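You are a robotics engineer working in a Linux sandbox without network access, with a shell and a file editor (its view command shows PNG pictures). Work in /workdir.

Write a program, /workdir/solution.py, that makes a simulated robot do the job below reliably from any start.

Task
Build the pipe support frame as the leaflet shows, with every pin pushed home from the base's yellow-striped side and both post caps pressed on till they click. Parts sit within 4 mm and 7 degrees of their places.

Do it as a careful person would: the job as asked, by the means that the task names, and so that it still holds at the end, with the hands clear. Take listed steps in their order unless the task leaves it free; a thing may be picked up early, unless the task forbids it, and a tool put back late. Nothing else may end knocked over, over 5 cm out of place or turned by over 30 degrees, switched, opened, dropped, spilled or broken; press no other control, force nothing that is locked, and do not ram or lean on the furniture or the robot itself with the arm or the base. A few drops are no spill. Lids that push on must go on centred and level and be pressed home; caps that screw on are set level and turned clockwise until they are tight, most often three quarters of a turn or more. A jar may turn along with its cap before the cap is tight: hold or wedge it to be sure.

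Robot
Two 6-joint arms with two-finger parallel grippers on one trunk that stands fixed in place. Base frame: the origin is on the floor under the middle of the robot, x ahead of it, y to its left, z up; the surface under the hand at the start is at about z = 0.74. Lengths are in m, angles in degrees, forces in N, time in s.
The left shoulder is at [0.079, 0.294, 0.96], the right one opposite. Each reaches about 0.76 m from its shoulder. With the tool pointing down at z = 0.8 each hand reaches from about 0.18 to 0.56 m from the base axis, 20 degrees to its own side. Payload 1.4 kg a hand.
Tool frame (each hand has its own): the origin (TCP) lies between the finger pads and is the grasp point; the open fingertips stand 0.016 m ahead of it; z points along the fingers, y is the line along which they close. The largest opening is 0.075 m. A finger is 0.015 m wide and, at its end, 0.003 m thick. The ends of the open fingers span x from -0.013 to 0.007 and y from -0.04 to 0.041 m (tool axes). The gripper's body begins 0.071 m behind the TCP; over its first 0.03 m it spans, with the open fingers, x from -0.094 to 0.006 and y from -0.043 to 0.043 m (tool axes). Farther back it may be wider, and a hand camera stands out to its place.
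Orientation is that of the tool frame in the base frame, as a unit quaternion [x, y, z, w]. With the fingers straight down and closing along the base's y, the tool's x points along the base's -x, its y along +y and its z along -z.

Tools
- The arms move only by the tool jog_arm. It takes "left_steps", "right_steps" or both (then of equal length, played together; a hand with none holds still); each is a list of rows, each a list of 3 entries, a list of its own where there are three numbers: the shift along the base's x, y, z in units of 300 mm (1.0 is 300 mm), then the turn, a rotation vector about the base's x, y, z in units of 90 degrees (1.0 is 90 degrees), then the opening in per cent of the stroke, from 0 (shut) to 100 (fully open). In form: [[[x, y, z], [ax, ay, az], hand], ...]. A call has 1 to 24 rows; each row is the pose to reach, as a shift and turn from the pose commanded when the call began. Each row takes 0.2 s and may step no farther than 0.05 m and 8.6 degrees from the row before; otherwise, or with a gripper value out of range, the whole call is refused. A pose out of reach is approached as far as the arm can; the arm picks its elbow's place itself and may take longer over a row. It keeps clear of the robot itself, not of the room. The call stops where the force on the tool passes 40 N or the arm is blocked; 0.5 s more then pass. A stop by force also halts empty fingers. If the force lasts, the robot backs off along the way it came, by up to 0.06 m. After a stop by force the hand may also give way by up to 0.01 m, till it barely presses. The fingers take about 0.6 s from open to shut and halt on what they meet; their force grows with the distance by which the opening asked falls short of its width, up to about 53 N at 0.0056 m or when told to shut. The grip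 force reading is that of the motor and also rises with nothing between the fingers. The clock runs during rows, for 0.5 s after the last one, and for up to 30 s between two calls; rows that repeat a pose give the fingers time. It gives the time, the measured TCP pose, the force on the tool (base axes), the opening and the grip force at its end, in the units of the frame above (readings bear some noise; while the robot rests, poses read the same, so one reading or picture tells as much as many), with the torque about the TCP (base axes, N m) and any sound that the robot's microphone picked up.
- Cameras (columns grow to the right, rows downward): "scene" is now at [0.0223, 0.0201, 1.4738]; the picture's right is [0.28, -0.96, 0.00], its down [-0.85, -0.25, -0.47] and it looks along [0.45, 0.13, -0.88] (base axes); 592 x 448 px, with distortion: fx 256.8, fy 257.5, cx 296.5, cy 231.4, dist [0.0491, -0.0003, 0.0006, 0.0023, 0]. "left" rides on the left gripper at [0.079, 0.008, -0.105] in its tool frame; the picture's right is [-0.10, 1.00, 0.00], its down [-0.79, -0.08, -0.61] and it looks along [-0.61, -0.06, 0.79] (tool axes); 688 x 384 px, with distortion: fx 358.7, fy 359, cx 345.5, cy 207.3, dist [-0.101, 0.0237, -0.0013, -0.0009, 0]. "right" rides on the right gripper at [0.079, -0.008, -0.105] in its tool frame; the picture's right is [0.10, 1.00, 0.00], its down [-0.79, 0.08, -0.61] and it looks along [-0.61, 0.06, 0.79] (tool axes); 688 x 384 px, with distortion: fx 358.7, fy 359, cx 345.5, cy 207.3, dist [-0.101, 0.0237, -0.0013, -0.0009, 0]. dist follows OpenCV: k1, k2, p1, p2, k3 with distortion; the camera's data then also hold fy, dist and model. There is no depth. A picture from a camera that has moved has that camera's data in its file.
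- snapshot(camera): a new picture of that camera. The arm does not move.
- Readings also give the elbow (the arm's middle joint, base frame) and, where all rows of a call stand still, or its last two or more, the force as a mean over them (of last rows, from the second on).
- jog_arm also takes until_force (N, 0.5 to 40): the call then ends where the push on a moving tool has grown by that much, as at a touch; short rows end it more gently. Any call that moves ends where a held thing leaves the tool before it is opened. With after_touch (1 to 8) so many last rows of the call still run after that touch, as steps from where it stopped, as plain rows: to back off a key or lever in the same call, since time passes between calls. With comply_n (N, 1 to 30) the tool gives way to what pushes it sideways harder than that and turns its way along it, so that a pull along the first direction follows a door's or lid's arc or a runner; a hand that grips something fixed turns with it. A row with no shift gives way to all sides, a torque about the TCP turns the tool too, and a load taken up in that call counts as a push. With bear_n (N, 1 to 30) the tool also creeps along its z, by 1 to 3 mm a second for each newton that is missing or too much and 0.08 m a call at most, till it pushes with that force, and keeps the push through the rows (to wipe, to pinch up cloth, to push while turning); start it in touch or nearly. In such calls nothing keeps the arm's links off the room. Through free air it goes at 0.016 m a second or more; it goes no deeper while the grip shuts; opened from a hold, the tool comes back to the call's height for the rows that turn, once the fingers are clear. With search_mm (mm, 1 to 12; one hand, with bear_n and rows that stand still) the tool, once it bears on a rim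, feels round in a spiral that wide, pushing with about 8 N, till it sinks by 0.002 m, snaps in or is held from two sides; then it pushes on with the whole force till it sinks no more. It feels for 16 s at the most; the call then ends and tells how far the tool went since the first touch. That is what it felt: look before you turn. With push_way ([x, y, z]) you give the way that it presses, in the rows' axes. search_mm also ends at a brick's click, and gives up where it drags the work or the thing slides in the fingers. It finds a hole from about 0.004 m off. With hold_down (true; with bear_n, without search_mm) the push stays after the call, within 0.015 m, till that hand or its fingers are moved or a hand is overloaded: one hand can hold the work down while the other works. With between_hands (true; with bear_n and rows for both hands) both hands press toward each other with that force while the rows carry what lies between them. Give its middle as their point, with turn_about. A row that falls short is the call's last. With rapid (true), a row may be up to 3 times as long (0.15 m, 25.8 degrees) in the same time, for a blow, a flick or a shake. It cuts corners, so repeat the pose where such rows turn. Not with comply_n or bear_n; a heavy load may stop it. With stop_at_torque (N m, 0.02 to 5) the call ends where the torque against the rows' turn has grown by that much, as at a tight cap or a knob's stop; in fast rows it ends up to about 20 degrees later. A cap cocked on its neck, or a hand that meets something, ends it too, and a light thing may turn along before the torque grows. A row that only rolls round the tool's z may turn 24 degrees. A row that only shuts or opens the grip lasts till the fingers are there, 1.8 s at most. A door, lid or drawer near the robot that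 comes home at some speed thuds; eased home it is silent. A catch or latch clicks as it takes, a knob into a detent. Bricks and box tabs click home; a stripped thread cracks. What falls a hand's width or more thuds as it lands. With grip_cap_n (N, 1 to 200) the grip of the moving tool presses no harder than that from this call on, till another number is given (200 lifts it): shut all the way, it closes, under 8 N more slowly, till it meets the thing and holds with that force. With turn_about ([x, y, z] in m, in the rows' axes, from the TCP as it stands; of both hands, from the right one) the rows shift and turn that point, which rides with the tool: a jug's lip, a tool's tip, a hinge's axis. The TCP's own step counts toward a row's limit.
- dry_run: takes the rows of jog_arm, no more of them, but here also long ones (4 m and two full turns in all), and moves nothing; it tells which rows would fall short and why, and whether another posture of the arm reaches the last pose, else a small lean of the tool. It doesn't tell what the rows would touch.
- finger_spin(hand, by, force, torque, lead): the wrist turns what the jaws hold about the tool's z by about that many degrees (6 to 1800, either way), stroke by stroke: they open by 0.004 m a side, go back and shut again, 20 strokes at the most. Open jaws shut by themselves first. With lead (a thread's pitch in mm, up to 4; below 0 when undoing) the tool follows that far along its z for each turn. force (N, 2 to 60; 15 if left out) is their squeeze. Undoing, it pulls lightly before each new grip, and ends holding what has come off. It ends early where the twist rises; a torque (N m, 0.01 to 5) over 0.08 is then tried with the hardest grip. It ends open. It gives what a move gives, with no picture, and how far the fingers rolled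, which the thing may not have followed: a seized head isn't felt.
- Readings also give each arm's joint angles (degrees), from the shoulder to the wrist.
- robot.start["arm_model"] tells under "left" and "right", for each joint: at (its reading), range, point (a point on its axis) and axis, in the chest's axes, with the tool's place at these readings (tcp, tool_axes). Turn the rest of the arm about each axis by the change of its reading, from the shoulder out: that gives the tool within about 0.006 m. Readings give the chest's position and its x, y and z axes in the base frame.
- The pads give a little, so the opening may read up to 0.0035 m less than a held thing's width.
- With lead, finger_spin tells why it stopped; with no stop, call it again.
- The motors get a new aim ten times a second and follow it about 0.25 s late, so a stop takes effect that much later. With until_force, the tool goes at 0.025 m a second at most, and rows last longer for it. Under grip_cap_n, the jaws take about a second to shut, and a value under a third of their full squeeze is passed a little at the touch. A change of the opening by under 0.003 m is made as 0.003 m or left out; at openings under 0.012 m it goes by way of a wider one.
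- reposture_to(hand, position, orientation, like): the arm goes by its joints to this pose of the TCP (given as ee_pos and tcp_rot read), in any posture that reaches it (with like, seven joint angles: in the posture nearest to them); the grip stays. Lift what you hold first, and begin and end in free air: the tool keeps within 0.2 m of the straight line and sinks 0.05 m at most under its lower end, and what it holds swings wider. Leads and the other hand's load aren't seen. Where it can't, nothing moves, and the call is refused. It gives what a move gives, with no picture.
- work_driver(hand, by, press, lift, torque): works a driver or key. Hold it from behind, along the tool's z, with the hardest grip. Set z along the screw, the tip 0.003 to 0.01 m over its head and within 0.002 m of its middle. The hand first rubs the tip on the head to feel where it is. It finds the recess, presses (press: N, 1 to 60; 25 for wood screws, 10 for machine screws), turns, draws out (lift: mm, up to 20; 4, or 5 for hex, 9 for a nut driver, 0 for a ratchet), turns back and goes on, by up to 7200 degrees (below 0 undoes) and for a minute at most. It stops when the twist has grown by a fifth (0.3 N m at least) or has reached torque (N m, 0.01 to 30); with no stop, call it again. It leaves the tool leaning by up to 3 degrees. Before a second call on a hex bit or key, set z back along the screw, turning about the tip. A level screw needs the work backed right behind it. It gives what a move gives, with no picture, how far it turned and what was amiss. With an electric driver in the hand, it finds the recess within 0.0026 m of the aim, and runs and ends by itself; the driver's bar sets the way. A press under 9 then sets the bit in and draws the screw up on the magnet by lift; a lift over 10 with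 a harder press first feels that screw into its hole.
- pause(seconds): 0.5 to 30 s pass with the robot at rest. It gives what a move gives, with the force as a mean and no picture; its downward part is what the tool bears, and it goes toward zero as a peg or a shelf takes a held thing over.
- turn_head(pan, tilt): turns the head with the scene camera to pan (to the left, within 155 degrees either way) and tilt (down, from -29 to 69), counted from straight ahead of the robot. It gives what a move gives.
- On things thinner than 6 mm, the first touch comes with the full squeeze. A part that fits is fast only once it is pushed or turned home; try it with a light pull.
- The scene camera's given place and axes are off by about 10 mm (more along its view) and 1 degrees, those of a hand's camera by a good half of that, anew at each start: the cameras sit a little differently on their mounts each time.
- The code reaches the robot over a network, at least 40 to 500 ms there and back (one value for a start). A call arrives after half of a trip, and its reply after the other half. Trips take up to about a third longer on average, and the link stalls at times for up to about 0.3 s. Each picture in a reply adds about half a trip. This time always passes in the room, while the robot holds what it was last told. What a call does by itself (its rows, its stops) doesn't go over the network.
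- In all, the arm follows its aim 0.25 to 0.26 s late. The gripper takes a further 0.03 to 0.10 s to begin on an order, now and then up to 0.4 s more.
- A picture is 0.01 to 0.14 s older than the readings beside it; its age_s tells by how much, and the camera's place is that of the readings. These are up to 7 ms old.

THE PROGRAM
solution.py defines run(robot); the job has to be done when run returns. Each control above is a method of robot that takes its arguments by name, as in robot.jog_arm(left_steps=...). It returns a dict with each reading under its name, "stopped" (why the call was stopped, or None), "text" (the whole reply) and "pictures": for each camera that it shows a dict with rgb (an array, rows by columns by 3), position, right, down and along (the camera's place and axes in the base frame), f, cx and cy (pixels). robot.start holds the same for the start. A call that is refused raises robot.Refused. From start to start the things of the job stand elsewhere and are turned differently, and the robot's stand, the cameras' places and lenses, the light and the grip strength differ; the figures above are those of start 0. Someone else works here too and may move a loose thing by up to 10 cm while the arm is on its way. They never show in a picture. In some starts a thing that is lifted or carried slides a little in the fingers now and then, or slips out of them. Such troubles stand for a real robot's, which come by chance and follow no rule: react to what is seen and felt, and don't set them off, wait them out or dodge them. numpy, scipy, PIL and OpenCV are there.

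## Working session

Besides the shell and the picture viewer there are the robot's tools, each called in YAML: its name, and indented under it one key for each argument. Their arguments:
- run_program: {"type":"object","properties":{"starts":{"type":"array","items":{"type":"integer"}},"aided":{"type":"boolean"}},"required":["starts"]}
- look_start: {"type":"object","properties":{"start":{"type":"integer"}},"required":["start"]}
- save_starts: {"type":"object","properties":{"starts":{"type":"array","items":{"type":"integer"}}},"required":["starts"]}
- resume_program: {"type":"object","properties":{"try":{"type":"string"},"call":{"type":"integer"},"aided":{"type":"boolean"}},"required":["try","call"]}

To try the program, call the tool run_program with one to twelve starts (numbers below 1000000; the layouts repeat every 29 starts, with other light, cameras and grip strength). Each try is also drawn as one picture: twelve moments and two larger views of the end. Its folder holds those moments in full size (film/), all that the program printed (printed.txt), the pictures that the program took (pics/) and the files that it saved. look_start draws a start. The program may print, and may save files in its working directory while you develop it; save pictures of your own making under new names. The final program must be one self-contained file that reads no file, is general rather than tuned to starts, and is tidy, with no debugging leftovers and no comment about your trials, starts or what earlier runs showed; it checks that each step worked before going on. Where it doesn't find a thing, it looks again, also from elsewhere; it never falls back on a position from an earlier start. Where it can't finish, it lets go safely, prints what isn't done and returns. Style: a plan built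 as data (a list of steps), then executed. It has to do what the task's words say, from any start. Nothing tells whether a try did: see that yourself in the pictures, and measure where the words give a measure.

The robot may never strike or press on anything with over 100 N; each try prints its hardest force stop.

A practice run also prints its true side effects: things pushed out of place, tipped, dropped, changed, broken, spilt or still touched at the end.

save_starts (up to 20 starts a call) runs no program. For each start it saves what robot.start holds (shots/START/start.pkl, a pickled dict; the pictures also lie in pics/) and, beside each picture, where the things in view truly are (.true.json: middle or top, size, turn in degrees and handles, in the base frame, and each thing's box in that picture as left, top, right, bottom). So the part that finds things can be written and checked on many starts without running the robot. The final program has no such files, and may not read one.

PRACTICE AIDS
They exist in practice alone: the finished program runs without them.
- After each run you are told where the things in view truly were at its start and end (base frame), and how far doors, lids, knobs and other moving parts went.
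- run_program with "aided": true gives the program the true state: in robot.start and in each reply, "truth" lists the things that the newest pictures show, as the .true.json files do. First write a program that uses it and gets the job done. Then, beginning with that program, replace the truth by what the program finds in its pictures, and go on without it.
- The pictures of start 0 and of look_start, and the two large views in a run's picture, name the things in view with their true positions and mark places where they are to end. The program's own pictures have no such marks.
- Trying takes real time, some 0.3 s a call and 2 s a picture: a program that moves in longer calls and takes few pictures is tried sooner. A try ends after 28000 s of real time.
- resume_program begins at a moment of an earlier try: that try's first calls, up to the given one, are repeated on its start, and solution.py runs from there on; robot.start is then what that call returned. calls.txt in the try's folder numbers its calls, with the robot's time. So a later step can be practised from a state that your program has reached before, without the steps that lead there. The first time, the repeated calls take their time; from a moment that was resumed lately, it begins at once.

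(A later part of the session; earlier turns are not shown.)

```bash
cd /workdir; cat src/62_find.py src/65_survey.py
```

```text
# ---------------------------------------------------------------- finding things by their colours

WOOD, GREY, RED, NEAR_RED, BLUE, AMBER, DARK, BRIGHT_LINE = range(8)
NOWHERE = np.zeros(3)
WEARERS = {RED: ("pin", "post"), NEAR_RED: ("pin", "post"), BLUE: ("cradle",),
           BRIGHT_LINE: ("pin", "post", "bar", "holder", "leaflet")}


def ramp(values, low, high):
    return np.clip(2 * (values - low) / (high - low) - 1, -1, 1)


def colour_maps(picture, blur):
    """How much each pixel is of each colour, from -1 to 1, going by the colour of the table top."""
    red, green, blue = np.moveaxis(np.log(picture.smooth + 8), 2, 0)
    tan = (red - blue > 0.3) & (np.abs(red - green - 0.27) < 0.23) & (green > 3.9)
    if tan.mean() < 0.03:
        return np.zeros((8, *red.shape), np.float32)
    warm = (red - blue) / np.median((red - blue)[tan])
    pink, bright = red - green - warm * np.median((red - green)[tan]), green - np.median(green[tan])
    reds = ramp(cv2.GaussianBlur(pink, (0, 0), 0.6), 0.03, 0.12)
    small, large = (np.ones((2 * int(size * blur) + 1,) * 2) for size in (1, 7))
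    maps = (np.minimum(ramp(warm, 0.4, 0.75), -reds),
            np.minimum(-ramp(warm, 0.35, 0.75), ramp(warm, -1.3, -0.6)),
            cv2.dilate(reds, small),
            cv2.dilate(reds, large),
            -ramp(warm, -1.1, -0.4),
            np.minimum(ramp(warm, 0.95, 1.35), -reds),
            -ramp(bright, -0.8, 0.2),
            ramp(cv2.dilate(cv2.morphologyEx(bright, cv2.MORPH_TOPHAT, large), small), 0.08, 0.3))
    return np.array([cv2.GaussianBlur(layer, (0, 0), blur / 2) for layer in maps])


class Marks:
    """Points of a thing (mm) at which a colour shows, or with a weight below 0, doesn't.

    A point counts where both of its normals face the camera, with a cosine of `slant` at least.
    """

    def __init__(self, colour, weight, points, first=NOWHERE, second=NOWHERE, slant=0.15):
        self.colour, self.weight, self.points, self.slant = colour, weight, np.array(points, float) * MM, slant
        self.normals = [np.broadcast_to(normal, self.points.shape) for normal in (first, second)]


def lattice(x, y, z):
    return list(itertools.product(x, y, z))


def halo(colour, weight, limits, margin, count=2):
    """Marks just outside a box's outline, from whichever side it is seen."""
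    limits, rows = np.array(limits, float), []
    for a, b in itertools.permutations(range(3), 2):
        for up_a, up_b, share in itertools.product((0, 1), (0, 1), (np.arange(count) + 0.5) / count):
            first, second = np.eye(3)[a] * (2 * up_a - 1), np.eye(3)[b] * (2 * up_b - 1)
            point = limits @ [1 - share, share]
            point[[a, b]] = limits[a, up_a], limits[b, up_b]
            rows.append((point + margin * (first + second), first, -second))
    return Marks(colour, weight, *map(np.array, zip(*rows)))


def post_ends(colour, margin):
    """Marks beyond the outline of a post's two ends, or with a margin below 0, short of it."""
    rows = [(apply(turn, (half, dy, z + up * margin)), flip * turn[:3, 0], -flip * up * EZ) for turn in turns_about(EZ, 4)
            for z, up, half in ((0, -1, POST_HALF - 2.5), (POST_LENGTH, 1, POST_HALF)) for dy in (-7, 0, 7) for flip in (-1, 1)]
    return Marks(colour, 1, *map(np.array, zip(*rows)), slant=0.02)


def post_rings():
    rows = [(apply(turn, (POST_HALF, dy, z + dz)), turn[:3, 0]) for turn in turns_about(EZ, 4) for z in RINGED_HOLES
            for dy, dz in ((-6.5, 0), (6.5, 0), (0, -6.5), (0, 6.5))]
    return Marks(RED, 3, *map(np.array, zip(*rows)), slant=0.4)


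LETTERING = [Marks(BRIGHT_LINE, 0.7 * side, lattice(np.arange(-30, 31, 4), (-44 * side, -38 * side), [PLATE])) for side in (1, -1)]
# Things that look much the same when reversed: the turn that does so, and the marks that tell.
REVERSALS = {"base": (spin(EZ, 180), LETTERING),
             "post": (shift(z=sum(RINGED_HOLES) * MM) @ spin(EX, 180), [post_ends(WOOD, 4), post_ends(GREY, -4)])}
MARKS = {
    "post": [Marks(NEAR_RED, 0.5, lattice([0], [0], RINGED_HOLES)),
             Marks(BRIGHT_LINE, 1, [(x, y, POST_LENGTH) for x in (-14, 0, 14) for y in (-14, 0, 14) if x or y], EZ, slant=0.8),
             Marks(DARK, 0.5, lattice((-4, 4), (-4, 4), [POST_LENGTH]), EZ, slant=0.8), post_rings(),
             Marks(RED, -1, lattice([0], [0], (15, 30, 100, 170, 180))),
             Marks(GREY, 1, [(x, y, POST_LENGTH) for x in (-13.5, 0, 13.5) for y in (-13.5, 0, 13.5)]),
             Marks(DARK, 0.5, lattice((-10, 10), (-10, 10), [3])), halo(WOOD, 0.5, square(0, POST_HALF, 0, POST_LENGTH), 6)],
    "leaflet": [Marks(GREY, 1, lattice([0], (-195, 0, 195), (12, 70))),
                Marks(GREY, 1.5, lattice([0], np.arange(-200, 201, 50), (8, 40, 140, 270))),
                Marks(WOOD, 1, lattice([-12], np.arange(-200, 201, 40), [-5])),
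                Marks(WOOD, 1, lattice([0], (-225, 225), (10, 35, 60)))],
    "base": [Marks(GREY, 1, lattice((-125, 0, 125), (-42, 42), [PLATE])),
             Marks(GREY, 1, lattice(np.linspace(-133, 133, 7), (-48, 0, 48), [PLATE])),
             halo(GREY, -2, ((-140, 140), (-55, 55), (0, PLATE)), 7, 4),
             Marks(DARK, 0.5, lattice((-POST_X, POST_X), (-8, 8), (30, 50))), *LETTERING],
    "bar": [Marks(GREY, 1, lattice((-70, -25, 25, 70), [0], [BAR_HEIGHT])),
            Marks(GREY, 1, lattice((-65, -35, -15, 15, 35, 65), (-9, 9), [BAR_HEIGHT])),
            Marks(GREY, 1, lattice((-118, -100, -82, 82, 100, 118), (-18, 18), [BAR_HEIGHT])
                  + lattice((-118, 118), [0], [BAR_HEIGHT])),
            halo(GREY, -2, ((-120, 120), (-17, 17), (0, BAR_HEIGHT)), 7, 4),
            Marks(DARK, 0.5, lattice((-POST_X, POST_X), (-5, 5), [22]))],
    "rack": [Marks(RED, 3, lattice((-35, -25), (-52, 0, 52), [23])), Marks(RED, -1, lattice([-30], (-78, -26, 26, 78), [23])),
             Marks(GREY, 2, lattice((-10, 5, 30), (-52, 0, 52), [23])), Marks(WOOD, 1, lattice((0, 30), (-26, 26), [5]))],
    "holder": [Marks(AMBER, 2, lattice((-9, 9), (-9, 9), (15, 33))), Marks(DARK, 2, lattice((-9, 9), (-9, 9), (15, 33))),
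               halo(DARK, -2, square(0, 21, 5, 36), 6), Marks(BRIGHT_LINE, 1, lattice((-28, 28), (-28, 28), [5.5]))],
    "cradle": [Marks(BLUE, 2, lattice((-15, 15), (-13, 13), (14, 22))), halo(BLUE, -1, ((-22, 22), (-19.5, 19.5), (0, 30)), 4)],
    "cap": [Marks(GREY, 2, lattice((-13, 13), (-13, 13), (12, 20))), halo(GREY, -2, square(0, 18, CAP_PLUG - 3, CAP_HEIGHT), 5),
            Marks(DARK, 1, lattice((-13, 13), (-13, 13), (10, 16)))],
    "pin": [Marks(RED, 2, lattice((-37, -23), (-3, 3), [0])), halo(RED, -1, ((-PIN_TIP, PIN_HEAD), (-8, 8), (-8, 8)), 6),
            Marks(GREY, 2, lattice(np.arange(-12, 37, 6), [0], [0])),
            Marks(BRIGHT_LINE, 1, lattice(np.arange(-12, 37, 6), [0], [0]))],
}


class Sighting:
    """A picture as colours, with what is known to stand at each pixel and how far off."""

    def __init__(self, bench, picture):
        self.bench, self.picture = bench, picture
        width, height = picture.size
        self.rays = picture.rays(np.mgrid[:height, :width][::-1].reshape(2, -1).T).reshape(height, width, 3)
        self.camera = self.depths = self.owners = None
        self.redraw()
        self.maps = colour_maps(picture, max(0.7, 1.5 * MM * picture.focal[0] / (self.camera[2, 3] - TABLE + 0.05)))

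    def redraw(self):
        bench, arm = self.bench, self.picture.arm
        self.camera = bench.eye(self.picture).mean
        self.depths, self.owners = np.full(self.rays.shape[:2], np.inf), np.full(self.rays.shape[:2], -1)
        screens = bench.screens(arm) + ([(arm.tool, hand_solids(round(arm.width)), MM)] if arm else [])
        for owner, (place, solids, margin) in enumerate(screens):
            local = inverse(place) @ self.camera
            for solid in solids if solids is not SHAPES["rack"].solids else ():
                corners = apply(inverse(local), solid.corners)
                pixels = self.picture.project(corners)
                low, high = np.maximum([pixels.min(axis=0) - 12, pixels.max(axis=0) + 12], 0).astype(int)
                window = np.s_[low[1]:high[1], low[0]:high[0]] if corners[:, 2].min() > 0.02 else np.s_[:, :]
                rays = self.rays[window]
                if rays.size and corners[:, 2].max() > 0:
                    depths = 2 * solid.entry(local[:3, 3], apply(local, 2 * rays.reshape(-1, 3)), margin + 2 * MM)
                    depths = depths.reshape(rays.shape[:2])
                    self.owners[window][depths < self.depths[window]] = owner
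                    self.depths[window] = np.minimum(self.depths[window], depths)

    def read(self, thing, marks, turn, spots):
        """For a thing turned so, at each of the spots: how some marks agree, the share that shows, and whether any could."""
        eye = (self.camera[:3, 3] - spots - turn[:3, 3]) @ turn[:3, :3]
        facing = np.all([unit(eye) @ normal.T >= marks.slant * normal.any(axis=1) for normal in marks.normals], axis=0)
        points = (apply(turn, marks.points) - self.camera[:3, 3]) @ self.camera[:3, :3] + (spots @ self.camera[:3, :3])[:, None]
        pixels = np.rint(self.picture.project(points)).astype(int)
        inside = np.clip(pixels, 0, self.picture.size - 1)
        at = inside[..., 1], inside[..., 0]
        free = self.depths[at] > (points[..., 2] if marks.colour in WEARERS else 9)
        free &= ~np.isin(self.owners[at], [i for i, other in enumerate(self.bench.things) if other.kind in WEARERS.get(marks.colour, ())])
        if thing in self.bench.things:
            free |= self.owners[at] == self.bench.things.index(thing)
        shows = facing & free & (inside == pixels).all(axis=2) & (points[..., 2] > 0.02)
        count = np.maximum(facing.sum(axis=1), 1)
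        return (self.maps[marks.colour][at] * shows).sum(axis=1) / count * marks.weight, shows.sum(axis=1) / count, facing.any(axis=1)

    def rate(self, thing, place):
        """How well the colours that show agree with a thing at place (-1 to 1), and the share of it that shows."""
        scores, shares, live = np.hstack([self.read(thing, marks, place, np.zeros((1, 3))) for marks in MARKS[thing.kind]])
        weights = live * np.abs([marks.weight for marks in MARKS[thing.kind]])
        return scores.sum() / max(shares @ weights, 1e-6), min(shares[0], shares @ weights / weights.sum())

    def lead(self, thing, place):
        """By how much (-2 to 2) the colours favour a thing at place over the same thing reversed."""
        turn, tells = REVERSALS[thing.kind]
        scores = [sum(self.read(thing, marks, way, np.zeros((1, 3)))[0][0] for marks in tells) for way in (place, place @ turn)]
        return (scores[0] - scores[1]) / sum(abs(marks.weight) for marks in tells)

    def likely_places(self, thing, lie, spots):
        """Unlike places whose colours suit a thing, the best first, among a lie's turns at some spots."""
        found, (key, *others) = [], MARKS[thing.kind]
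        seen = self.picture.project(apply(inverse(self.camera), spots))
        spots = spots[((seen > -30) & (seen < self.picture.size + 30)).all(axis=1)]
        for turn in lie.turns():
            scores = self.read(thing, key, turn, spots)[0]
            live = np.flatnonzero(scores > 0.2 * key.weight)
            scores = scores[live] + sum(self.read(thing, marks, turn, spots[live])[0] for marks in others)
            found += [(scores[i], turn, spots[live[i]]) for i in np.argsort(-scores)[:40]]
        places, total = [], sum(abs(marks.weight) for marks in MARKS[thing.kind])
        for score, turn, spot in sorted(found, key=lambda entry: -entry[0])[:1500]:
            place = pose(spot) @ turn
            if score > 0.15 * total and all(np.abs(apply(place - other, thing.shape.skin)).max() > 0.012 for other in places):
                places.append(place)
                yield place


# ---------------------------------------------------------------- knowing where everything is

COUNTS = {"rack": 2, "post": 2, "leaflet": 1, "base": 1, "bar": 2, "holder": 2, "cradle": 2, "cap": 2, "pin": 6}
ORDER = "rack", "pin", "leaflet", "base", "post", "bar", "holder", "cradle", "cap", "pin"
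LANDMARKS = "base", "rack", "bar"
HEAD_VIEWS = (0, 58), (12, 62), (-12, 55)
GRID = 4 * MM
CLOSE = 0.48
JOB_MARGIN = 0.23


@dataclass
class Lie:
    """Some ways in which a kind of thing may lie."""
    rests: list
    yaws: range
    support: float      # the share of its edges that has to show
    stride: int = 1     # how coarsely to look
    tip: float = 0.05   # how far it may tip, in degrees
    two_ways: bool = False

    def turns(self):
        return [spin(EZ, yaw) @ rest for rest in self.rests for yaw in self.yaws]

    def doubt(self, mm):
        return spread((mm, mm, 0.3 + self.tip), (self.tip, self.tip, self.yaws.step))


@dataclass
class Find:
    worth: float
    lie: Lie
    place: np.ndarray
    found: Fit
    sure: bool


def leaning_post(degrees):
    height = POST_LENGTH / 2 * abs(np.sin(degrees * DEG)) + POST_HALF * np.cos(degrees * DEG)
    return shift(z=height * MM) @ spin(EY, 90 - degrees) @ shift(z=-POST_LENGTH / 2 * MM)


def leaning_pin(degrees):
    return shift(z=(PIN_TIP * abs(np.sin(degrees * DEG)) + (2 if degrees > 0 else 8)) * MM) @ spin(EY, degrees)


LIES = {
    "rack": [Lie([np.eye(4)], range(-3, 4, 3), 0.4)],
    "post": [Lie(RESTS["post"][:1], range(0, 90, 13), 0.5),
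             Lie([leaning_post(degrees) for degrees in (0, -15, 15, -30, 30, 45)], range(0, 360, 8), 0.58, tip=8, two_ways=True)],
    "leaflet": [Lie([spin(EY, LEAFLET_LEAN)], range(-24, 25, 3), 0.5, stride=2, tip=0.5)],
    "base": [Lie([np.eye(4)], range(0, 360, 5), 0.55, stride=2, two_ways=True)],
    "bar": [Lie(RESTS["bar"][:1], range(0, 180, 4), 0.62), Lie(RESTS["bar"][1:], range(0, 180, 4), 0.66)],
    "holder": [Lie([np.eye(4)], range(-3, 4, 3), 0.4)],
    "cradle": [Lie(RESTS["cradle"][:1], range(0, 180, 15), 0.55), Lie(RESTS["cradle"][1:], range(0, 360, 15), 0.55)],
    "cap": [Lie(RESTS["cap"][:1], range(0, 90, 15), 0.65), Lie(RESTS["cap"][1:2], range(0, 90, 15), 0.65),
            Lie(RESTS["cap"][2:], range(0, 360, 15), 0.75, tip=5)],
    "pin": [Lie([RESTS["pin"][0], *map(leaning_pin, (-15, -30, 20))], range(0, 360, 10), 0.55, tip=6)],
}
IN_RACK = Lie([np.eye(4)], range(0, 1, 3), 0.5, tip=1)


class Surveyor:
    def __init__(self, bench):
        self.bench, self.belief = bench, bench.belief
        self.head_views, self.vacated = itertools.cycle(HEAD_VIEWS), []
        self.grid = np.stack(np.meshgrid(np.arange(0.12, 0.85, GRID), np.arange(-0.8, 0.8, GRID), TABLE, indexing="ij"), -1)[:, :, 0]

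    def map_table(self, sighting):
        """Takes the table top to be the hull of its wood, and the job to end a little beyond its racks."""
        wood = sighting.read(None, Marks(WOOD, 1, [NOWHERE]), np.eye(4), self.grid.reshape(-1, 3))[0] > 0.5
        wood = cv2.morphologyEx(wood.reshape(self.grid.shape[:2]).astype(np.uint8), cv2.MORPH_OPEN, np.ones((5, 5)))
        count, labels = cv2.connectedComponents(wood)
        if count < 2:
            raise Setback("the table isn't to be seen")
        self.bench.table_edges = ConvexHull(self.grid[labels == 1 + np.bincount(labels.flat)[1:].argmax(), :2]).equations

    def fence_off(self):
        """Keeps the hands off the other job, which lies beyond the left rack."""
        end = max(self.bench.place(rack)[1, 3] for rack in self.bench.of_kind("rack")) + JOB_MARGIN
        self.bench.table_edges = np.vstack([self.bench.table_edges, (0, 1, 0.04 - end)])
        self.bench.keep_out = [(np.eye(4), np.array([((0, 1), (end, 1), (TABLE, TABLE + 0.06)),
                                                     ((0.35, 1), (end + 0.15, 1), (TABLE, TABLE + 0.3))]))]

    def candidates(self, sighting, thing):
        """For each way in which the thing may lie, the likeliest first: that way, and the places that its colours suit."""
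        if thing.kind == "pin":
            seats = [self.bench.place(rack) @ seat for rack in self.bench.of_kind("rack") for seat in RACK_SEATS]
            yield IN_RACK, [seat for seat in seats if np.prod(sighting.rate(thing, seat)) > 0.1]
            if len(self.bench.of_kind("post")) < COUNTS["post"]:
                return
        others = [other for other in self.bench.things if other is not thing and other.kind in ("base", "bar", "holder", thing.kind)]
        others += self.bench.of_kind({"holder": "rack", "post": "pin"}.get(thing.kind))
        obstacles = Obstacles([(shift(z=-2.5 * MM) @ place, bulk) for place, bulk in self.bench.bodies(others)])
        for lie in LIES[thing.kind]:
            spots = self.grid[::lie.stride, ::lie.stride].reshape(-1, 3)
            places = sighting.likely_places(thing, lie, spots[self.bench.table_room(spots) > -0.03])
            apart = (place for place in places if obstacles.room([(place[None], 0.85 * thing.shape.skin, 0)])[0] > -2 * MM)
            turns = (np.eye(4), REVERSALS[thing.kind][0]) if lie.two_ways else (np.eye(4),)
            yield lie, (place @ turn for place in itertools.islice(apart, 6) for turn in turns)

    def appraise(self, sighting, thing, lie, place):
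        """Fits a thing near a place that its colours suit; gives None if the picture doesn't bear it out."""
        bench, picture, camera = self.bench, sighting.picture, sighting.camera
        sight = place[:3, 3] - camera[:3, 3]
        cov = lie.doubt(3 * lie.stride) + block_diag(np.outer(sight, sight) / 80 ** 2, spread(0, (0.7, 0.7, 0))[3:, 3:])
        bench.screen_off(picture, camera, bench.screens(picture.arm, [thing]), place, thing.shape, 20)
        shape = FULL_RACK if thing.kind == "rack" else thing.shape
        found = fit(picture, shape, inverse(camera) @ place, in_axes(place, cov))
        score, share = sighting.rate(thing, camera @ found.place)
        close = bool(picture.arm) and np.linalg.norm(sight) < CLOSE
        needed = lie.support * (1 if picture.arm else 0 if lie is IN_RACK else 0.9)
        lead = sighting.lead(thing, camera @ found.place) if lie.two_ways else 1
        if share > 0.4 and score > 0.3 and found.support >= needed and found.points > 40 and lead > 0:
            return Find(found.worth + 0.5 * score + 0.3 * share, lie, place, found, close and share > 0.6 and lead > 0.25)

    def search(self, sighting, thing):
        """Puts a thing where a picture shows it best; gives whether it does show it."""
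        best, known = None, thing in self.bench.things and thing.kind != "leaflet"
        for lie, places in self.candidates(sighting, thing):
            finds = filter(None, (self.appraise(sighting, thing, lie, place) for place in places))
            find = max((find for find in finds if find.sure or not known), key=lambda find: find.worth, default=None)
            if find and (not best or find.worth > best.worth + (0.12 if find.sure else 0.25)):
                best = find
            if best and (best.worth > 1.3 or lie is IN_RACK):
                break
        if best:
            self.bench.put(thing, None, best.place, in_axes(best.place, best.lie.doubt(30)))
            guess = self.bench.eye(sighting.picture).inverse() @ self.bench.guess(thing)
            self.belief.learn(guess, best.found, FIT_FLOOR if best.sure else spread(2, 1.5))
            thing.credit = int(best.sure or thing.kind in ("rack", "leaflet"))
            sighting.redraw()
        return bool(best)

    def review(self, sighting, thing):
        """Checks a thing against a picture. One that isn't sure is found afresh from close by, or given up."""
        place = self.bench.place(thing)
        score, share = sighting.rate(thing, place)
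        if share > 0.7 and score < 0.1:
            thing.credit = min(thing.credit, 0) - 1
        close = sighting.picture.arm and np.linalg.norm((sighting.camera - place)[:3, 3]) < CLOSE
        if share > 0.7 and thing.credit < 1 and (close or thing.kind == "leaflet") and not self.search(sighting, thing):
            thing.credit -= 1
            if thing.credit < -2:
                self.vacated.append(place[:3, 3])
                self.bench.lose(thing)
                sighting.redraw()

    def scan(self, sighting, kinds=ORDER):
        """Checks the things of some kinds against a picture, and looks in it for those that are missing."""
        for kind in kinds:
            for thing in self.bench.of_kind(kind):
                if thing.parent is None and (kind not in ("rack", "holder") or thing.credit < 1):
                    self.review(sighting, thing)
            while sum(thing.credit >= 0 for thing in self.bench.of_kind(kind)) < COUNTS[kind]:
                if not self.search(sighting, Thing(kind)):
                    break
            if sum(thing.credit > 0 for thing in self.bench.of_kind(kind)) >= COUNTS[kind]:
                for thing in self.bench.of_kind(kind):
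                    if thing.credit < 1:
                        self.bench.lose(thing)
                        sighting.redraw()

    def unknown(self):
        """The layer over the table in which things may stand unseen, and distances to look from."""
        tall = len(self.bench.of_kind("post")) < COUNTS["post"]
        layer = np.array([((0.17, 1), (-1, 1), (TABLE, TABLE + (POST_LENGTH * MM if tall else 0.04)))])
        return [(np.eye(4), layer)], np.array((0.36, 0.43) if tall else (0.27, 0.33))

    def overview(self):
        pan, tilt = next(self.head_views)
        self.bench.robot.turn_head(pan=pan, tilt=tilt)
        return Sighting(self.bench, self.bench.snap())

    def first_look(self):
        """Takes both hands up and aside, and finds what the scene camera can."""
        for arm in self.bench.arms:
            if not arm.parked:
                arm.glide(shift(z=max(0, 0.99 - arm.tool[2, 3])) @ arm.tool)
                arm.swing(arm.solve(arm.parking))
        sighting = self.overview()
        self.map_table(sighting)
        self.scan(sighting, ["rack"])
        if self.bench.of_kind("rack"):
            self.fence_off()
        self.scan(sighting)
        for kind in ("rack", "base", "leaflet"):
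            if len(self.bench.of_kind(kind)) < COUNTS[kind]:
                raise Setback(f"a {kind} isn't to be seen")

    def calibrate(self):
        """Lets each hand's camera look at the bench from unlike postures, which shows the flaws of its arm."""
        bench = self.bench
        base = bench.of_kind("base")[0]
        for arm in bench.arms:
            bench.other(arm).park()
            rack = max(bench.of_kind("rack"), key=lambda thing: arm.side * bench.place(thing)[1, 3])
            visited, seen = [], 0
            for target in (base, base, rack, base, rack, base):
                layer, distances = self.unknown()
                tools = bench.viewpoints(arm, bench.place(target)[:3, 3], distances + 0.04, layer)
                joints = arm.solve(tools)
                if visited:
                    novelty = np.linalg.norm(joints[:, None] - visited, axis=2).min(axis=1)
                else:
                    novelty = -np.linalg.norm(joints - arm.joints, axis=1)
                if len(tools):
                    arm.travel(tools[novelty.argmax()], layer)
                visited.append(arm.joints)
                picture = bench.snap(arm)
                if len(visited) < 3:
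                    bench.measure_hand(picture)
                if bench.measure(picture, target):
                    seen += 1
                    for thing in bench.things:
                        if thing is not target and thing.kind in LANDMARKS:
                            bench.measure(picture, thing)
            if seen < 3:
                raise Setback(f"the {arm.name} hand's camera doesn't find the base")
        bench.caution = 1

    def peer_at(self, shape, place):
        """Scans a hand's picture from where as much as can be of a shape at place would show."""
        bench, point = self.bench, apply(place, shape.skin.mean(axis=0))
        there = [thing for thing in bench.things if thing.shape is shape and gap(bench.place(thing), place)[0] < MM]
        views, (layer, distances) = [], self.unknown()
        for arm in bench.arms:
            picture, screens = bench.lenses[arm.name], bench.screens(arm, there)
            tools = bench.viewpoints(arm, point, distances, layer) if arm.side * point[1] > -0.1 else []
            for tool in tools:
                camera = tool @ self.belief.means[arm, "camera"]
                bench.screen_off(picture, camera, screens, place, shape)
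                share = Outline(picture, shape, inverse(camera) @ place).share
                views.append((share - 0.3 * gap(tool, arm.tool)[0] + 0.15 * bench.rng.random(), arm, tool))
        if views:
            _, arm, tool = max(views, key=lambda view: view[0])
            bench.other(arm).park()
            arm.opening = STROKE
            arm.travel(tool, layer)
            picture = bench.snap(arm)
            for thing in bench.things:
                if thing.credit > 0 and thing.kind != "leaflet":
                    bench.measure(picture, thing)
            self.scan(Sighting(bench, picture), [kind for kind in ORDER if kind != "leaflet"])

    def look_closer(self):
        """Looks at each thing that isn't sure from close by, and then all over the table while a part is missing."""
        bench = self.bench
        sweep = self.grid[33::45, ::55].reshape(-1, 3)
        sweep = sorted(sweep[bench.table_room(sweep) > -0.03], key=lambda point: point[1])
        tries = Counter()
        for _ in range(40):
            unsure = [thing for thing in bench.things if thing.credit < 1 and tries[thing] < 4]
            if unsure:
                hand = min(bench.arms, key=lambda arm: arm.parked).tool
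                thing = min(unsure, key=lambda thing: gap(bench.place(thing), hand)[0])
                tries[thing] += 1
                self.peer_at(thing.shape, bench.place(thing))
            elif sweep and any(len(bench.of_kind(kind)) < COUNTS[kind] for kind in (*GRIPS, "holder")):
                self.peer_at(SHAPES["cap"], pose((self.vacated or sweep).pop()))
            else:
                break
        self.vacated = []

    def look_round(self):
        self.scan(self.overview())
        self.look_closer()
```

```bash
cd /workdir; cat src/55_bench.py src/25_parts.py; cat /tmp/v3.py
```

```text
# ---------------------------------------------------------------- the bench: things, arms and cameras

FIT_FLOOR = spread(0.3, 0.1)
SUPPORT = {"base": 0.5, "post": 0.5, "bar": 0.5, "pin": 0.5, "cradle": 0.55, "cap": 0.55, "rack": 0.4, "holder": 0.4,
           "leaflet": 0.5}


def size_of(cov):
    """How far off, in m, a point some 2 cm from a pose's origin may be."""
    return np.sqrt(np.diag(cov) @ [1, 1, 1, 4e-4, 4e-4, 4e-4] / 3)


class Thing:
    """A thing on the bench. The belief holds its pose in its parent's axes: an arm's, the base's, or the room's.

    Its credit is 1 once it has been seen from close by, and falls below 0 when it is missed.
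    """

    def __init__(self, kind):
        self.kind, self.shape, self.parent, self.credit = kind, SHAPES[kind], None, 0

    @property
    def loose(self):
        return self.parent is None and self.kind in GRIPS


class Bench:
    def __init__(self, robot):
        self.robot, self.belief, self.rng = robot, Belief(), np.random.default_rng(0)
        self.things, self.keep_out, self.caution, self.clicked = [], [], 1.6, False
        self.arms = [Arm(self, "left", 1), Arm(self, "right", -1)]
        self.lenses = {arm.name: Picture(robot.start["pictures"][arm.name], arm) for arm in self.arms}
        self.table_edges = None
        self.belief.set("scene", np.eye(4), spread((6, 6, 11), 0.9))
        for arm in self.arms:
            arm.take_in(robot.start)
            arm.command = arm.joints
            near_enough = Fit(arm.reading, np.diag([1 / 0.007 ** 2] * 3 + [0] * 3))
            self.belief.learn(arm.guess(), near_enough, FIT_FLOOR)

    def other(self, arm):
        return self.arms[arm is self.arms[0]]

    def of_kind(self, kind):
        return [thing for thing in self.things if thing.kind == kind]

    def guess(self, thing):
        if isinstance(thing, Arm):
            return thing.guess()
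        return self.guess(thing.parent) @ self.belief[thing] if thing.parent else self.belief[thing]

    def place(self, thing):
        if isinstance(thing, Arm):
            return thing.tool
        return self.place(thing.parent) @ self.belief.means[thing] if thing.parent else self.belief.means[thing]

    def put(self, thing, parent, place, cov):
        """From now on the thing stands at place in its parent's axes."""
        for arm in self.arms:
            arm.load = thing if arm is parent else None if arm.load is thing else arm.load
        thing.parent = parent
        self.belief.set(thing, place, cov)
        if thing not in self.things:
            self.things.append(thing)
        return thing

    def lose(self, thing):
        """Forgets a thing that is no longer where it was."""
        self.put(thing, None, np.eye(4), spread(0, 0))
        self.things.remove(thing)

    def bodies(self, things):
        return [(self.place(thing), thing.shape.bulk) for thing in things]

    def obstacles(self, arm=None, but=(), more=(), arms=True):
        """All that the arm has to keep clear of, but for some things, and with more bodies."""
        bodies = self.bodies(thing for thing in self.things if thing not in but and (not arm or thing.parent is not arm))
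        others = self.other(arm).bodies() if arm and arms else []
        return Obstacles([(np.eye(4), ROOM), *self.keep_out, *bodies, *others, *more])

    def table_room(self, points):
        """How far inside the job's part of the table top some points lie."""
        return -(points[..., :2] @ self.table_edges[:, :2].T + self.table_edges[:, 2]).max(axis=-1)

    def gap_to_fixtures(self, thing, places):
        """The least room between a thing at some places and all that is not to be moved."""
        fixtures = self.bodies(other for other in self.things if other.parent is None and not other.loose and other is not thing)
        return Obstacles(self.keep_out + fixtures).room([(places.reshape(-1, 4, 4), thing.shape.skin, 0)]).min()

    def loose_in(self, bodies):
        """The loose parts that lie in or close by some boxes."""
        obstacles = Obstacles(bodies)
        return [part for part in self.things
                if part.loose and obstacles.room([(self.place(part)[None], part.shape.skin, 0)])[0] < 0.012]

    def jog(self, paths, touching=False):
        """Leads arms through equally long runs of postures. Unless they are touching, their trims follow their lag."""
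        for first in range(0, len(next(iter(paths.values()))), 22):
            pieces = {arm: path[first:first + 22] for arm, path in paths.items()}
            reply = self.robot.jog_arm(**{arm.name + "_steps": arm.rows(piece) for arm, piece in pieces.items()})
            self.clicked |= any(sound in str(reply.get("heard")) for sound in ("snap", "click"))
            for arm in self.arms:
                arm.take_in(reply)
            for arm, piece in pieces.items():
                arm.command = piece[-1] + arm.trim
                if reply["stopped"] or any(key.startswith(arm.name + " hand out of reach") for key in reply):
                    arm.take_in(self.robot.pause(seconds=0.5))
                    arm.command, arm.trim = arm.joints, np.zeros(6)
                elif not touching:
                    way = unit((arm.readings(arm.command)[0] - arm.reading)[:3, 3])
                    arm.take_up_lag(free=arm.push(reply, way) < HELD_UP)
            if reply["stopped"]:
                raise Setback(reply["stopped"])
        return reply

    # ------------------------------------------------------------ seeing

    def snap(self, arm=None):
        """A picture by a hand's camera, or by the scene camera."""
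        name = arm.name if arm else "scene"
        picture = self.lenses[name] = Picture(self.robot.snapshot(camera=name)["pictures"][name], arm)
        return picture

    def eye(self, picture):
        return picture.arm.camera() if picture.arm else self.belief.fixed(picture.given) @ self.belief["scene"]

    def screens(self, arm, but=()):
        """What may stand between the arm's camera and a thing, other than its own hand."""
        found = [(self.place(thing), thing.shape.solids, 0.8 * MM) for thing in self.things if thing not in but]
        for other in self.arms:
            if other is not arm:
                limbs = other.bodies()[1:]
                found.append((other.tool, hand_solids(round(other.width)), 3 * MM))
                found += [(place, [Solid(list(itertools.product(*bulk[0])))], 0) for place, bulk in limbs]
        return found + [(np.eye(4), [STAND], 3 * MM)]

    def screen_off(self, picture, camera, screens, place, shape, slack=0.0):
        """Tells the picture which of the screens may hide a shape at place from a camera."""
        back = inverse(camera)
        picture.blockers = []
        if picture.arm:
            hand = inverse(self.belief.means[picture.arm, "camera"])
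            picture.blockers.append((hand, hand_solids(round(picture.arm.width)), 1.2 * MM))
        target = apply(back @ place, shape.skin)
        seen = picture.project(target)
        low, high, far = seen.min(axis=0) - 8 - slack, seen.max(axis=0) + 8 + slack, target[:, 2].max()
        for where, solids, margin in screens:
            corners = apply(back @ where, np.vstack([solid.corners for solid in solids]))
            pixels = picture.project(corners)
            if corners[:, 2].min() < far and corners[:, 2].max() > 0 and (
                    corners[:, 2].min() < 0.02 or ((pixels.max(axis=0) > low) & (pixels.min(axis=0) < high)).all()):
                picture.blockers.append((back @ where, solids, margin))

    def match(self, picture, thing, slack=0):
        """Fits a thing in a picture; slack is the covariance of a move that it may have made."""
        eye = self.eye(picture)
        guess = eye.inverse() @ self.guess(thing)
        self.screen_off(picture, eye.mean, self.screens(picture.arm, [thing]), self.place(thing), thing.shape, 40)
        return fit(picture, thing.shape, guess.mean, self.belief.doubt(guess) + FIT_FLOOR + slack)

    def measure(self, picture, thing):
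        """Refines a thing's pose from a picture. Gives None if too little of it is in view, else whether it is there."""
        found = self.match(picture, thing)
        if found.points < 12:
            return None
        if found.support < SUPPORT[thing.kind] or found.surprise > 30:
            return False
        self.belief.learn(self.eye(picture).inverse() @ self.guess(thing), found, FIT_FLOOR)
        return True

    def follow(self, pictures, thing, slack):
        """Looks whether a thing has made a move of covariance slack, and if so takes that over. Gives whether it has."""
        means, start = self.belief.means, self.belief.means[thing]
        options = [start @ inverse(self.place(thing)) @ self.eye(picture).mean @ self.match(picture, thing, slack).place
                   for picture in pictures]
        scores = []
        for option in (start, *options):
            means[thing] = option
            fits = [self.match(picture, thing, slack / 100) for picture in pictures]
            scores.append(np.mean([found.support * found.points / (found.points + 10) for found in fits]))
        best = int(np.argmax(scores[1:]))
        moved = scores[1 + best] > max(scores[0] + 0.08, SUPPORT[thing.kind] - 0.05)
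        means[thing] = options[best] if moved else start
        if moved:
            self.belief.loosen(thing, slack / 10)
        return moved

    def measure_hand(self, picture):
        """Learns from the fingers in a picture how the camera sits on the hand."""
        arm = picture.arm
        guess, picture.blockers = self.belief[arm, "camera"].inverse(), []
        found = fit(picture, hand_shape(round(arm.width)), guess.mean, self.belief.doubt(guess) + FIT_FLOOR, 4)
        if found.support > 0.5:
            self.belief.learn(guess, found, spread((0.7, 0.3, 1.2), 0.3))

    def look(self, arm, thing, slack, landmarks=()):
        """Takes a picture and measures a thing that may have moved by slack; gives whether it was seen."""
        picture = self.snap(arm)
        for landmark in landmarks:
            self.measure(picture, landmark)
        self.follow([picture], thing, slack)
        return bool(self.measure(picture, thing))

    def viewpoints(self, arm, point, distances, more=()):
        """Tool poses, free to take, from which the arm's camera has a point in the part that the fingers leave open."""
        mount = self.belief.means[arm, "camera"]
        yaws = np.arange(-100, 101, 25) - 25 * arm.side + self.rng.uniform(-12, 12)
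        tools = np.array([pose(point) @ tool_turn(yaw, pitch) @ pose(-apply(mount, unit([0, -0.22, 1]) * distance))
                          for yaw in yaws for pitch in (-15, 0, 15, 30, 45) for distance in distances])
        margin = self.caution * 0.018
        cost = arm.rate(tools[:, None], self.obstacles(arm, more=more), least=margin, ample=margin + 0.01, laden=True)
        return tools[np.isfinite(cost)]

    def best_view(self, arm, point, things, wanted, more=()):
        """The tool pose from which a look at the things leaves least doubt about the wanted guesses."""
        tools = self.viewpoints(arm, point, (0.17, 0.23, 0.31), more)
        tools = tools[self.rng.permutation(len(tools))[:36]]
        picture, mount = self.lenses[arm.name], self.belief.means[arm, "camera"]
        guesses = [self.guess(thing) for thing in things]
        screens = [self.screens(arm, [thing]) for thing in things]
        here, best = arm.joints, (np.inf, None)
        for tool, joints in zip(tools, arm.solve(tools)):
            arm.joints = joints
            eye = arm.camera().inverse()
            arm.joints = here
            slopes, noises = [], []
            for thing, guess, screen in zip(things, guesses, screens):
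                self.screen_off(picture, tool @ mount, screen, guess.mean, thing.shape)
                outline = Outline(picture, thing.shape, (eye @ guess).mean)
                if len(outline.at) >= 20:
                    jacobian = outline.jacobian()
                    slopes.append((eye @ guess).slope)
                    noises.append(np.linalg.inv((jacobian.T * outline.weight) @ jacobian + np.eye(6)) + FIT_FLOOR)
            if slopes:
                left = [self.belief.doubt_after(guess, np.vstack(slopes), block_diag(*noises)) for guess in wanted]
                score = max(map(size_of, left)) * (1 + 0.3 * np.linalg.norm((joints - here) * LEVERS))
                best = min(best, (score, tool), key=lambda pair: pair[0])
        return best[1]

# ---------------------------------------------------------------- the parts (mm)

POST_X = 100
PLATE = 12
SOCKET_HALF, SOCKET_TOP = 19.5, 57
POST_HALF, POST_LENGTH = 15, 190
POST_HOLES = (30, 65, 100, 135, 170)
RINGED_HOLES = (65, 135)
HOLE = 4.5
PIN_HEAD, PIN_SHOULDER, PIN_TIP = -18, -8, 42
BAR_HEIGHT = 30
CRADLE_LEGS = 12
CAP_PLUG, CAP_HEIGHT = 9, 23
RACK_SEATS = [shift(0, y * MM, 0.023) for y in (-52, 0, 52)]
LEAFLET_LENGTH, LEAFLET_LEAN = 297, 20


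def square(x, half, low, high):
    return (x - half, x + half), (-half, half), (low, high)


def base_shape():
    """Origin under the plate's middle, x along it, the striped side towards -y."""
    s = Shape(4, ((-140, 140), (-55, 55), (0, PLATE)),
              *[square(x, SOCKET_HALF, PLATE, SOCKET_TOP) for x in (-POST_X, POST_X)])
    s.solids.append(box((-140, 140), (-55, 55), (2, PLATE)))
    s.frame((0, 0), (140, 55), PLATE, 1, radius=0.5)
    s.line((-140, 55, 2), (140, 55, 2), -EZ, EY, 0.5, BLUER)
    for way in (-1, 1):
        s.line((-131, -55.5, 7 + 3.5 * way), (131, -55.5, 7 + 3.5 * way), -EY, way * EZ, 0, YELLOWER, s.DECAL)
        s.line((131 * way, -55.5, 3.5), (131 * way, -55.5, 10.5), -EY, way * EX, 0, YELLOWER, s.DECAL)
    for x in (-POST_X, POST_X):
        s.line((1.4 * x, -55, 2), (1.4 * x, 55, 2), -EZ, np.sign(x) * EX, 0.5, BLUER)
        s.tube((x, 0), SOCKET_HALF, 16, PLATE, 54)
        s.tube((x, 0), SOCKET_HALF, SOCKET_HALF - 1, 54, SOCKET_TOP)
        s.frame((x, 0), SOCKET_HALF, SOCKET_TOP, 1)
        s.frame((x, 0), SOCKET_HALF, PLATE, 1)
        s.frame((x, 0), 16, 54.3, 1, -1)
        s.uprights((x, 0), SOCKET_HALF, PLATE, SOCKET_TOP)
        for side in (-1, 1):
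            s.circle((x, side * SOCKET_HALF, PLATE + POST_HOLES[0]), side * EY, HOLE)
    return s


def post_shape():
    """Origin under the foot."""
    s = Shape(3.5, square(0, POST_HALF, 0, POST_LENGTH))
    s.tube((0, 0), POST_HALF, 12.5, 3, POST_LENGTH)
    s.uprights((0, 0), POST_HALF, 6, POST_LENGTH, radius=1.5)
    s.frame((0, 0), POST_HALF, POST_LENGTH, 1)
    s.frame((0, 0), 12.5, POST_LENGTH, 1, -1)
    s.frame((0, 0), POST_HALF, 6, 1, cue=DARKER, kind=s.DECAL)
    for way, z in itertools.product((EX, -EX, EY, -EY), POST_HOLES):
        s.circle(way * POST_HALF + z * EZ, way, HOLE)
        if z in RINGED_HOLES:
            s.circle(way * POST_HALF + z * EZ, way, 8.35, REDDER)
    return s


def bar_shape():
    """Origin under the middle, x along the bar."""
    s = Shape(3.5, ((-80, 80), (-15, 15), (0, BAR_HEIGHT)), *[square(x, 20, 0, BAR_HEIGHT) for x in (-POST_X, POST_X)])
    s.solids.append(box((-80, 80), (-15, 15), (0, BAR_HEIGHT)))
    for x in (-POST_X, POST_X):
        s.tube((x, 0), 20, 16.2, 0, BAR_HEIGHT)
        s.frame((x, 0), 20, BAR_HEIGHT, 1)
        s.frame((x, 0), 16.2, BAR_HEIGHT, 1, -1)
        s.frame((x, 0), 20, 0, -1)
        s.uprights((x, 0), 20, 0, BAR_HEIGHT)
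    for side in (-1, 1):
        s.line((-80, side * 15, BAR_HEIGHT), (80, side * 15, BAR_HEIGHT), EZ, side * EY, 3)
        s.line((-80, side * 15, 0), (80, side * 15, 0), -EZ, side * EY, 3)
    for x in (-50, 0, 50):
        s.circle((x, 0, BAR_HEIGHT), EZ, HOLE, DARKER)
        for side in (-1, 1):
            s.circle((x, side * 15, BAR_HEIGHT / 2), side * EY, HOLE)
    return s


def pin_shape():
    """Origin in the middle of its length, x towards the tip."""
    s = Shape(1.5, ((-PIN_TIP, PIN_HEAD), (-8, 8), (-8, 8)), ((PIN_HEAD, PIN_TIP), (-4, 4), (-4, 4)))
    turns = np.arange(12) * np.pi / 6
    for low, high, r in ((-40, -20, 8.8), (-20, PIN_SHOULDER, 4.8), (PIN_SHOULDER, 36, 3.3)):
        s.solids.append(Solid([np.array([x, r * np.cos(t), r * np.sin(t)]) * MM for x in (low, high) for t in turns]))
    s.barrel((-40, 0, 0), (-20, 0, 0), 9, REDDER)
    s.barrel((PIN_HEAD, 0, 0), (PIN_SHOULDER, 0, 0), 4.8)
    s.barrel((PIN_SHOULDER, 0, 0), (36, 0, 0), 3.5)
    s.barrel((38, 0, 0), (40, 0, 0), 2.7)
    s.circle((-PIN_TIP, 0, 0), -EX, 7.4, REDDER, s.SHARP, (0, 50))
    s.circle((-40, 0, 0), -EX, 9, REDDER, s.SHARP, (50, 90))
    s.circle((-20, 0, 0), EX, 9, ANY, s.SHARP, (50, 90))
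    s.circle((PIN_HEAD, 0, 0), EX, 7.4, REDDER, s.SHARP, (0, 50))
    s.circle((PIN_TIP, 0, 0), EX, 1.8, ANY, s.SHARP, (0, 74))
    return s


def cradle_shape():
    """Origin under the middle, x along the bar that it straddles."""
    s = Shape(2, ((-22, 22), (-19.5, 19.5), (0, 30)))
    for a in (-1, 1):
        profile = ((0, CRADLE_LEGS), (22, CRADLE_LEGS), (22, 30), (16, 30), (0, 18.5))
        s.solids += [Solid([np.array([a * x, y, z]) * MM for y in (-19.5, 19.5) for x, z in profile]),
                     box((-22, 22), (a * 16.4, a * 19.5), (0, CRADLE_LEGS))]
        slope = unit([-a * 11.5, 0, 16])
        s.line((a * 22, -19.5, 30), (a * 22, 19.5, 30), EZ, a * EX, 0, BLUER)
        s.line((a * 16, -19.5, 30), (a * 16, 19.5, 30), EZ, slope, 0, BLUER)
        s.line((a * 22, -16, CRADLE_LEGS), (a * 22, 16, CRADLE_LEGS), -EZ, a * EX, 0, BLUER)
        s.line((-22, a * 19.5, 0), (22, a * 19.5, 0), -EZ, a * EY, 0, BLUER)
        for b in (-1, 1):
            s.line((0, b * 19.5, 18.5), (a * 16, b * 19.5, 30), slope, b * EY, 0, BLUER)
            s.line((a * 16, b * 19.5, 30), (a * 22, b * 19.5, 30), EZ, b * EY, 0, BLUER)
    s.uprights((0, 0), np.array([22, 19.5]), 0, 30, 0, BLUER)
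    return s


def cap_shape():
    """Origin under the plug."""
    s = Shape(2, square(0, 18, CAP_PLUG, CAP_HEIGHT), square(0, 12.5, 0, CAP_PLUG))
    s.solids += [box(*square(0, 17.6, CAP_PLUG + 0.4, CAP_HEIGHT - 0.4)), box(*square(0, 12, 0.5, CAP_PLUG))]
    s.frame((0, 0), 18, CAP_HEIGHT, 1, radius=1.5)
    s.frame((0, 0), 18, CAP_PLUG, -1, radius=1.5, cue=DARKER)
    s.uprights((0, 0), 18, CAP_PLUG, CAP_HEIGHT, 1.5, DARKER)
    s.frame((0, 0), 12.5, 0, -1, radius=2, cue=DARKER)
    s.uprights((0, 0), 12.5, 1, CAP_PLUG, 0, DARKER)
    return s


def rack_shape(seats=()):
    """Origin on the table under the middle pin, x towards the pins' tips."""
    blocks = ((-47.5, 47.5), (-83, 83), (0, 5)), ((-36, -22), (-70, 70), (5, 14)), ((10, 22), (-70, 70), (5, 24))
    s = Shape(4, *blocks)
    s.solids += [box(*limits) for limits in blocks[:2]]
    s.frame((0, 0), (47.5, 83), 5, 1)
    for x, y in itertools.product((-41.5, 41.5), (-76, 76)):
        s.circle((x, y, 5.5), EZ, 4, BLUER)
    for seat in seats:
        s.include(pin_shape(), seat[:3, 3])
    return s


def holder_shape():
    """Origin under the middle."""
    s = Shape(3, square(0, 34, 0, 5), square(0, 21, 5, 36))
    s.solids.append(box(*square(0, 34, 0, 5)))
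    s.tube((0, 0), 21, 18, 5, 36)
    s.frame((0, 0), 34, 5, 1)
    s.frame((0, 0), 21, 36, 1)
    s.frame((0, 0), 18, 36, 1, -1)
    for x, y in itertools.product((-28, 28), repeat=2):
        s.circle((x, y, 5.5), EZ, 4, BLUER)
    return s


def leaflet_shape():
    """Origin in the middle of the sheet's lower edge, z up the sheet, its back towards x."""
    sheet = (0, 4), (-210, 210), (0, LEAFLET_LENGTH)
    s = Shape(6, sheet, ((4, 120), (-200, 200), (40, 200)))
    s.solids.append(box(*sheet))
    corners = [(0, -210, 0), (0, -210, LEAFLET_LENGTH), (0, 210, LEAFLET_LENGTH), (0, 210, 0)]
    for a, b, out in zip(corners, corners[1:] + corners[:1], (-EY, EZ, EY, -EZ)):
        s.line(a, b, -EX, out, kind=s.DECAL)
    return s


SHAPES = {"base": base_shape(), "post": post_shape(), "bar": bar_shape(), "pin": pin_shape(),
          "cradle": cradle_shape(), "cap": cap_shape(), "rack": rack_shape(), "holder": holder_shape(),
          "leaflet": leaflet_shape()}
FULL_RACK = rack_shape(RACK_SEATS)
# lead of the lying post in every picture that shows it, starting from both orientations
from rp import *
from rp import _print,_rate
for run in sys.argv[1].split(','):
    D=pickle.load(open(f'/workdir/runs/{run}/log.pkl','rb')); L=D['calls']; CALLS.clear(); BENCH.clear()
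    foot,top=(((.405,.23,.761),(.353,.396,.761)) if int(run.split('start')[1])%29==15 else ((.554,.195,.75),(.714,.165,.848)))
    z=unit(np.subtract(top,foot)); y=unit(np.cross(EZ,z)); P=pose(np.mean([foot,top],0)-.095*z,np.c_[np.cross(y,z),y,z])
    F=Fake(); last=None; out=[]
    for i,(n,k,r) in enumerate(L[:75]):
        if 'left_ee_pos' in r: last=r
        if n=='snapshot' and i in D['eyes']:
            F.r=r; F.start=dict(last,pictures=dict.fromkeys(('left','right'),r['pictures'][k['camera']])); bench=Bench(F); bench.eye=lambda p,E=D['eyes'][i]:bench.belief.fixed(E)
            arm={'left':bench.arms[0],'right':bench.arms[1],'scene':None}[k['camera']]; p=bench.snap(arm); th=Thing('post'); sv=Surveyor(bench)
            if not p.shows(apply(inverse(D['eyes'][i])@P,[(0,0,.06),(0,0,.13)])).all(): continue
            s=Sighting(bench,p); res=[]
            for Q in (P,P@REVERSALS['post'][0]):
                sv.appraise(s,th,LIES['post'][1],Q); f=LASTFIT[0]; res.append(f'{f.support:.2f}/{s.lead(th,s.camera@f.place):+.2f}')
            if f.support>.55: out.append(f'{k["camera"][0]}{np.linalg.norm(f.place[:3,3]):.2f} '+' '.join(res))
    _print(run,' | '.join(out))
```

```bash
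cd /workdir; cat tools/rp.py | head -70; tools/py /tmp/v3.py 018_start97,015_start68,019_start160
```

```text
# replays the survey on the logged pictures of runs: rp.py RUN,RUN [-v kinds]; appraisals go to /tmp/app_RUN.pkl
import sys,glob,pickle,time
for _f in sorted(glob.glob('/workdir/src/[0-8]*.py'))+['/workdir/tools/tail.py','/workdir/tools/svlog.py']: exec(compile(open(_f).read(),_f,'exec'))
class Fake:
    def turn_head(s,**k): pass
    def snapshot(s,camera): CALLS.append(('snapshot',{},s.r)); return s.r
def replay(run,verbose=(),limit=30):
    L=pickle.load(open(f'/workdir/runs/{run}/log.pkl','rb'))['calls']; CALLS.clear(); NOTES.clear(); BENCH.clear(); FITS.clear()
    shots=[]; last=None
    for n,k,r in L:
        if 'left_ee_pos' in r:
            last=r
            if min(r['left_width'],r['right_width'])<.05: break
        if n=='snapshot': shots.append((k['camera'],last,r))
    scenes=[s for s in shots[:4] if s[0]=='scene']; hands=[s for s in shots if s[0]!='scene'][:limit]
    F=Fake(); F.start,F.r=scenes[-1][1:]; F.start=dict(F.start,pictures=dict.fromkeys(('left','right'),hands[0][2]['pictures'][hands[0][0]] if hands else F.r['pictures']['scene'])); bench=Bench(F); sv=Surveyor(bench); APP=[]
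    for a in bench.arms: a.parking=a.tool
    inner=Surveyor.appraise
    def ap(s,thing,lie,place):
        r=inner(sv,s,thing,lie,place); f=LASTFIT[0]; _rate_=_rate(s,thing,s.camera@f.place)
        APP.append(dict(run=run,pic=len(CALLS),kind=thing.kind,hand=bool(s.picture.arm),lie=([i for i,l in enumerate(LIES[thing.kind]) if l is lie]+[-1])[0],place=s.camera@f.place,dist=np.linalg.norm(f.place[:3,3]),sup=f.support,n=f.points,sur=f.surprise,col=_rate_[0],share=_rate_[1],ok=bool(r),lead=s.lead(thing,s.camera@f.place) if lie.two_ways else 0))
        return r
    sv.appraise=ap; t0=time.time()
    try: sv.first_look()
    except Setback as e: _print(run,e)
    first=[(t.kind,t.credit) for t in bench.things]
    _print(run,'scene',end=' '); report(bench)
    for i,(cam,rd,r) in enumerate(hands):
        arm=bench.arms[cam=='right']; F.r=r
        for a in bench.arms: a.take_in(rd)
        p=bench.snap(arm)
        if i<12:
            if i%6<2: bench.measure_hand(p)
            target=bench.of_kind('base')[0] if i%6 not in(2,4) else max(bench.of_kind('rack'),key=lambda t:arm.side*bench.place(t)[1,3])
            if bench.measure(p,target):
                for t in bench.things:
                    if t is not target and t.kind in LANDMARKS: bench.measure(p,t)
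        if i>=12 or i%6>=4:
            for t in bench.things:
                if i>=12 and t.credit>0 and t.kind!='leaflet': bench.measure(p,t)
            sv.scan(Sighting(bench,p),[k for k in ORDER if k!='leaflet'])
    _print(f'   end {time.time()-t0:.0f}s',end=' '); report(bench)
    T=[t for _,_,r in shots for t in r.get('truth',[]) if t['name'] in KIND]
    for a in APP:
        if a['kind'] in MID: a['d']=min(np.linalg.norm(t['centre']-apply(a['place'],EZ*MID[a['kind']])) for t in T if KIND[t['name']]==a['kind'])
    pickle.dump(APP,open(f'/tmp/app_{run}.pkl','wb')); open(f'/tmp/notes_{run}.txt','w').write('\n'.join(NOTES))
    for l in NOTES:
        if ('search' in l or 'review' in l) and any(' '+k+' ' in l for k in verbose): _print(l[:200])
if __name__=='__main__':
    for run in sys.argv[1].split(','): replay(run,sys.argv[2:])
018_start97 l0.62 0.74/+0.00 0.72/+0.00 | l0.57 0.00/+0.00 0.81/+0.00 | r0.61 0.79/-0.12 0.67/+0.17 | r0.93 0.62/+0.00 0.58/-0.00 | l0.57 0.85/-0.04 0.78/+0.22 | l0.44 0.89/+0.09 0.81/+0.56 | l0.40 0.82/-0.40 0.68/+0.32 | l0.40 0.88/-0.38 0.76/+0.57 | l0.38 0.89/+0.30 0.85/-0.24 | l0.39 0.78/+0.54 0.83/-0.46 | r0.84 0.77/+0.17 0.68/-0.04
015_start68 l0.59 0.82/-0.08 0.69/-0.02 | r0.66 0.73/-0.06 0.69/+0.16 | r0.59 0.65/-0.09 0.62/+0.04 | l0.36 0.80/-0.48 0.71/+0.35 | r0.74 0.64/+0.00 0.61/-0.00
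019_start160 l0.26 0.69/+0.41 0.68/-0.43 | l0.38 0.74/+0.35 0.64/-0.32 | l0.29 0.80/+0.50 0.82/+0.06 | l0.30 0.81/+0.86 0.83/-0.56 | l0.33 0.84/+0.85 0.86/-0.10 | l0.30 0.82/+0.95 0.85/-0.75 | l0.28 0.80/+1.22 0.81/+0.04 | l0.30 0.79/+0.78 0.81/-0.69
```

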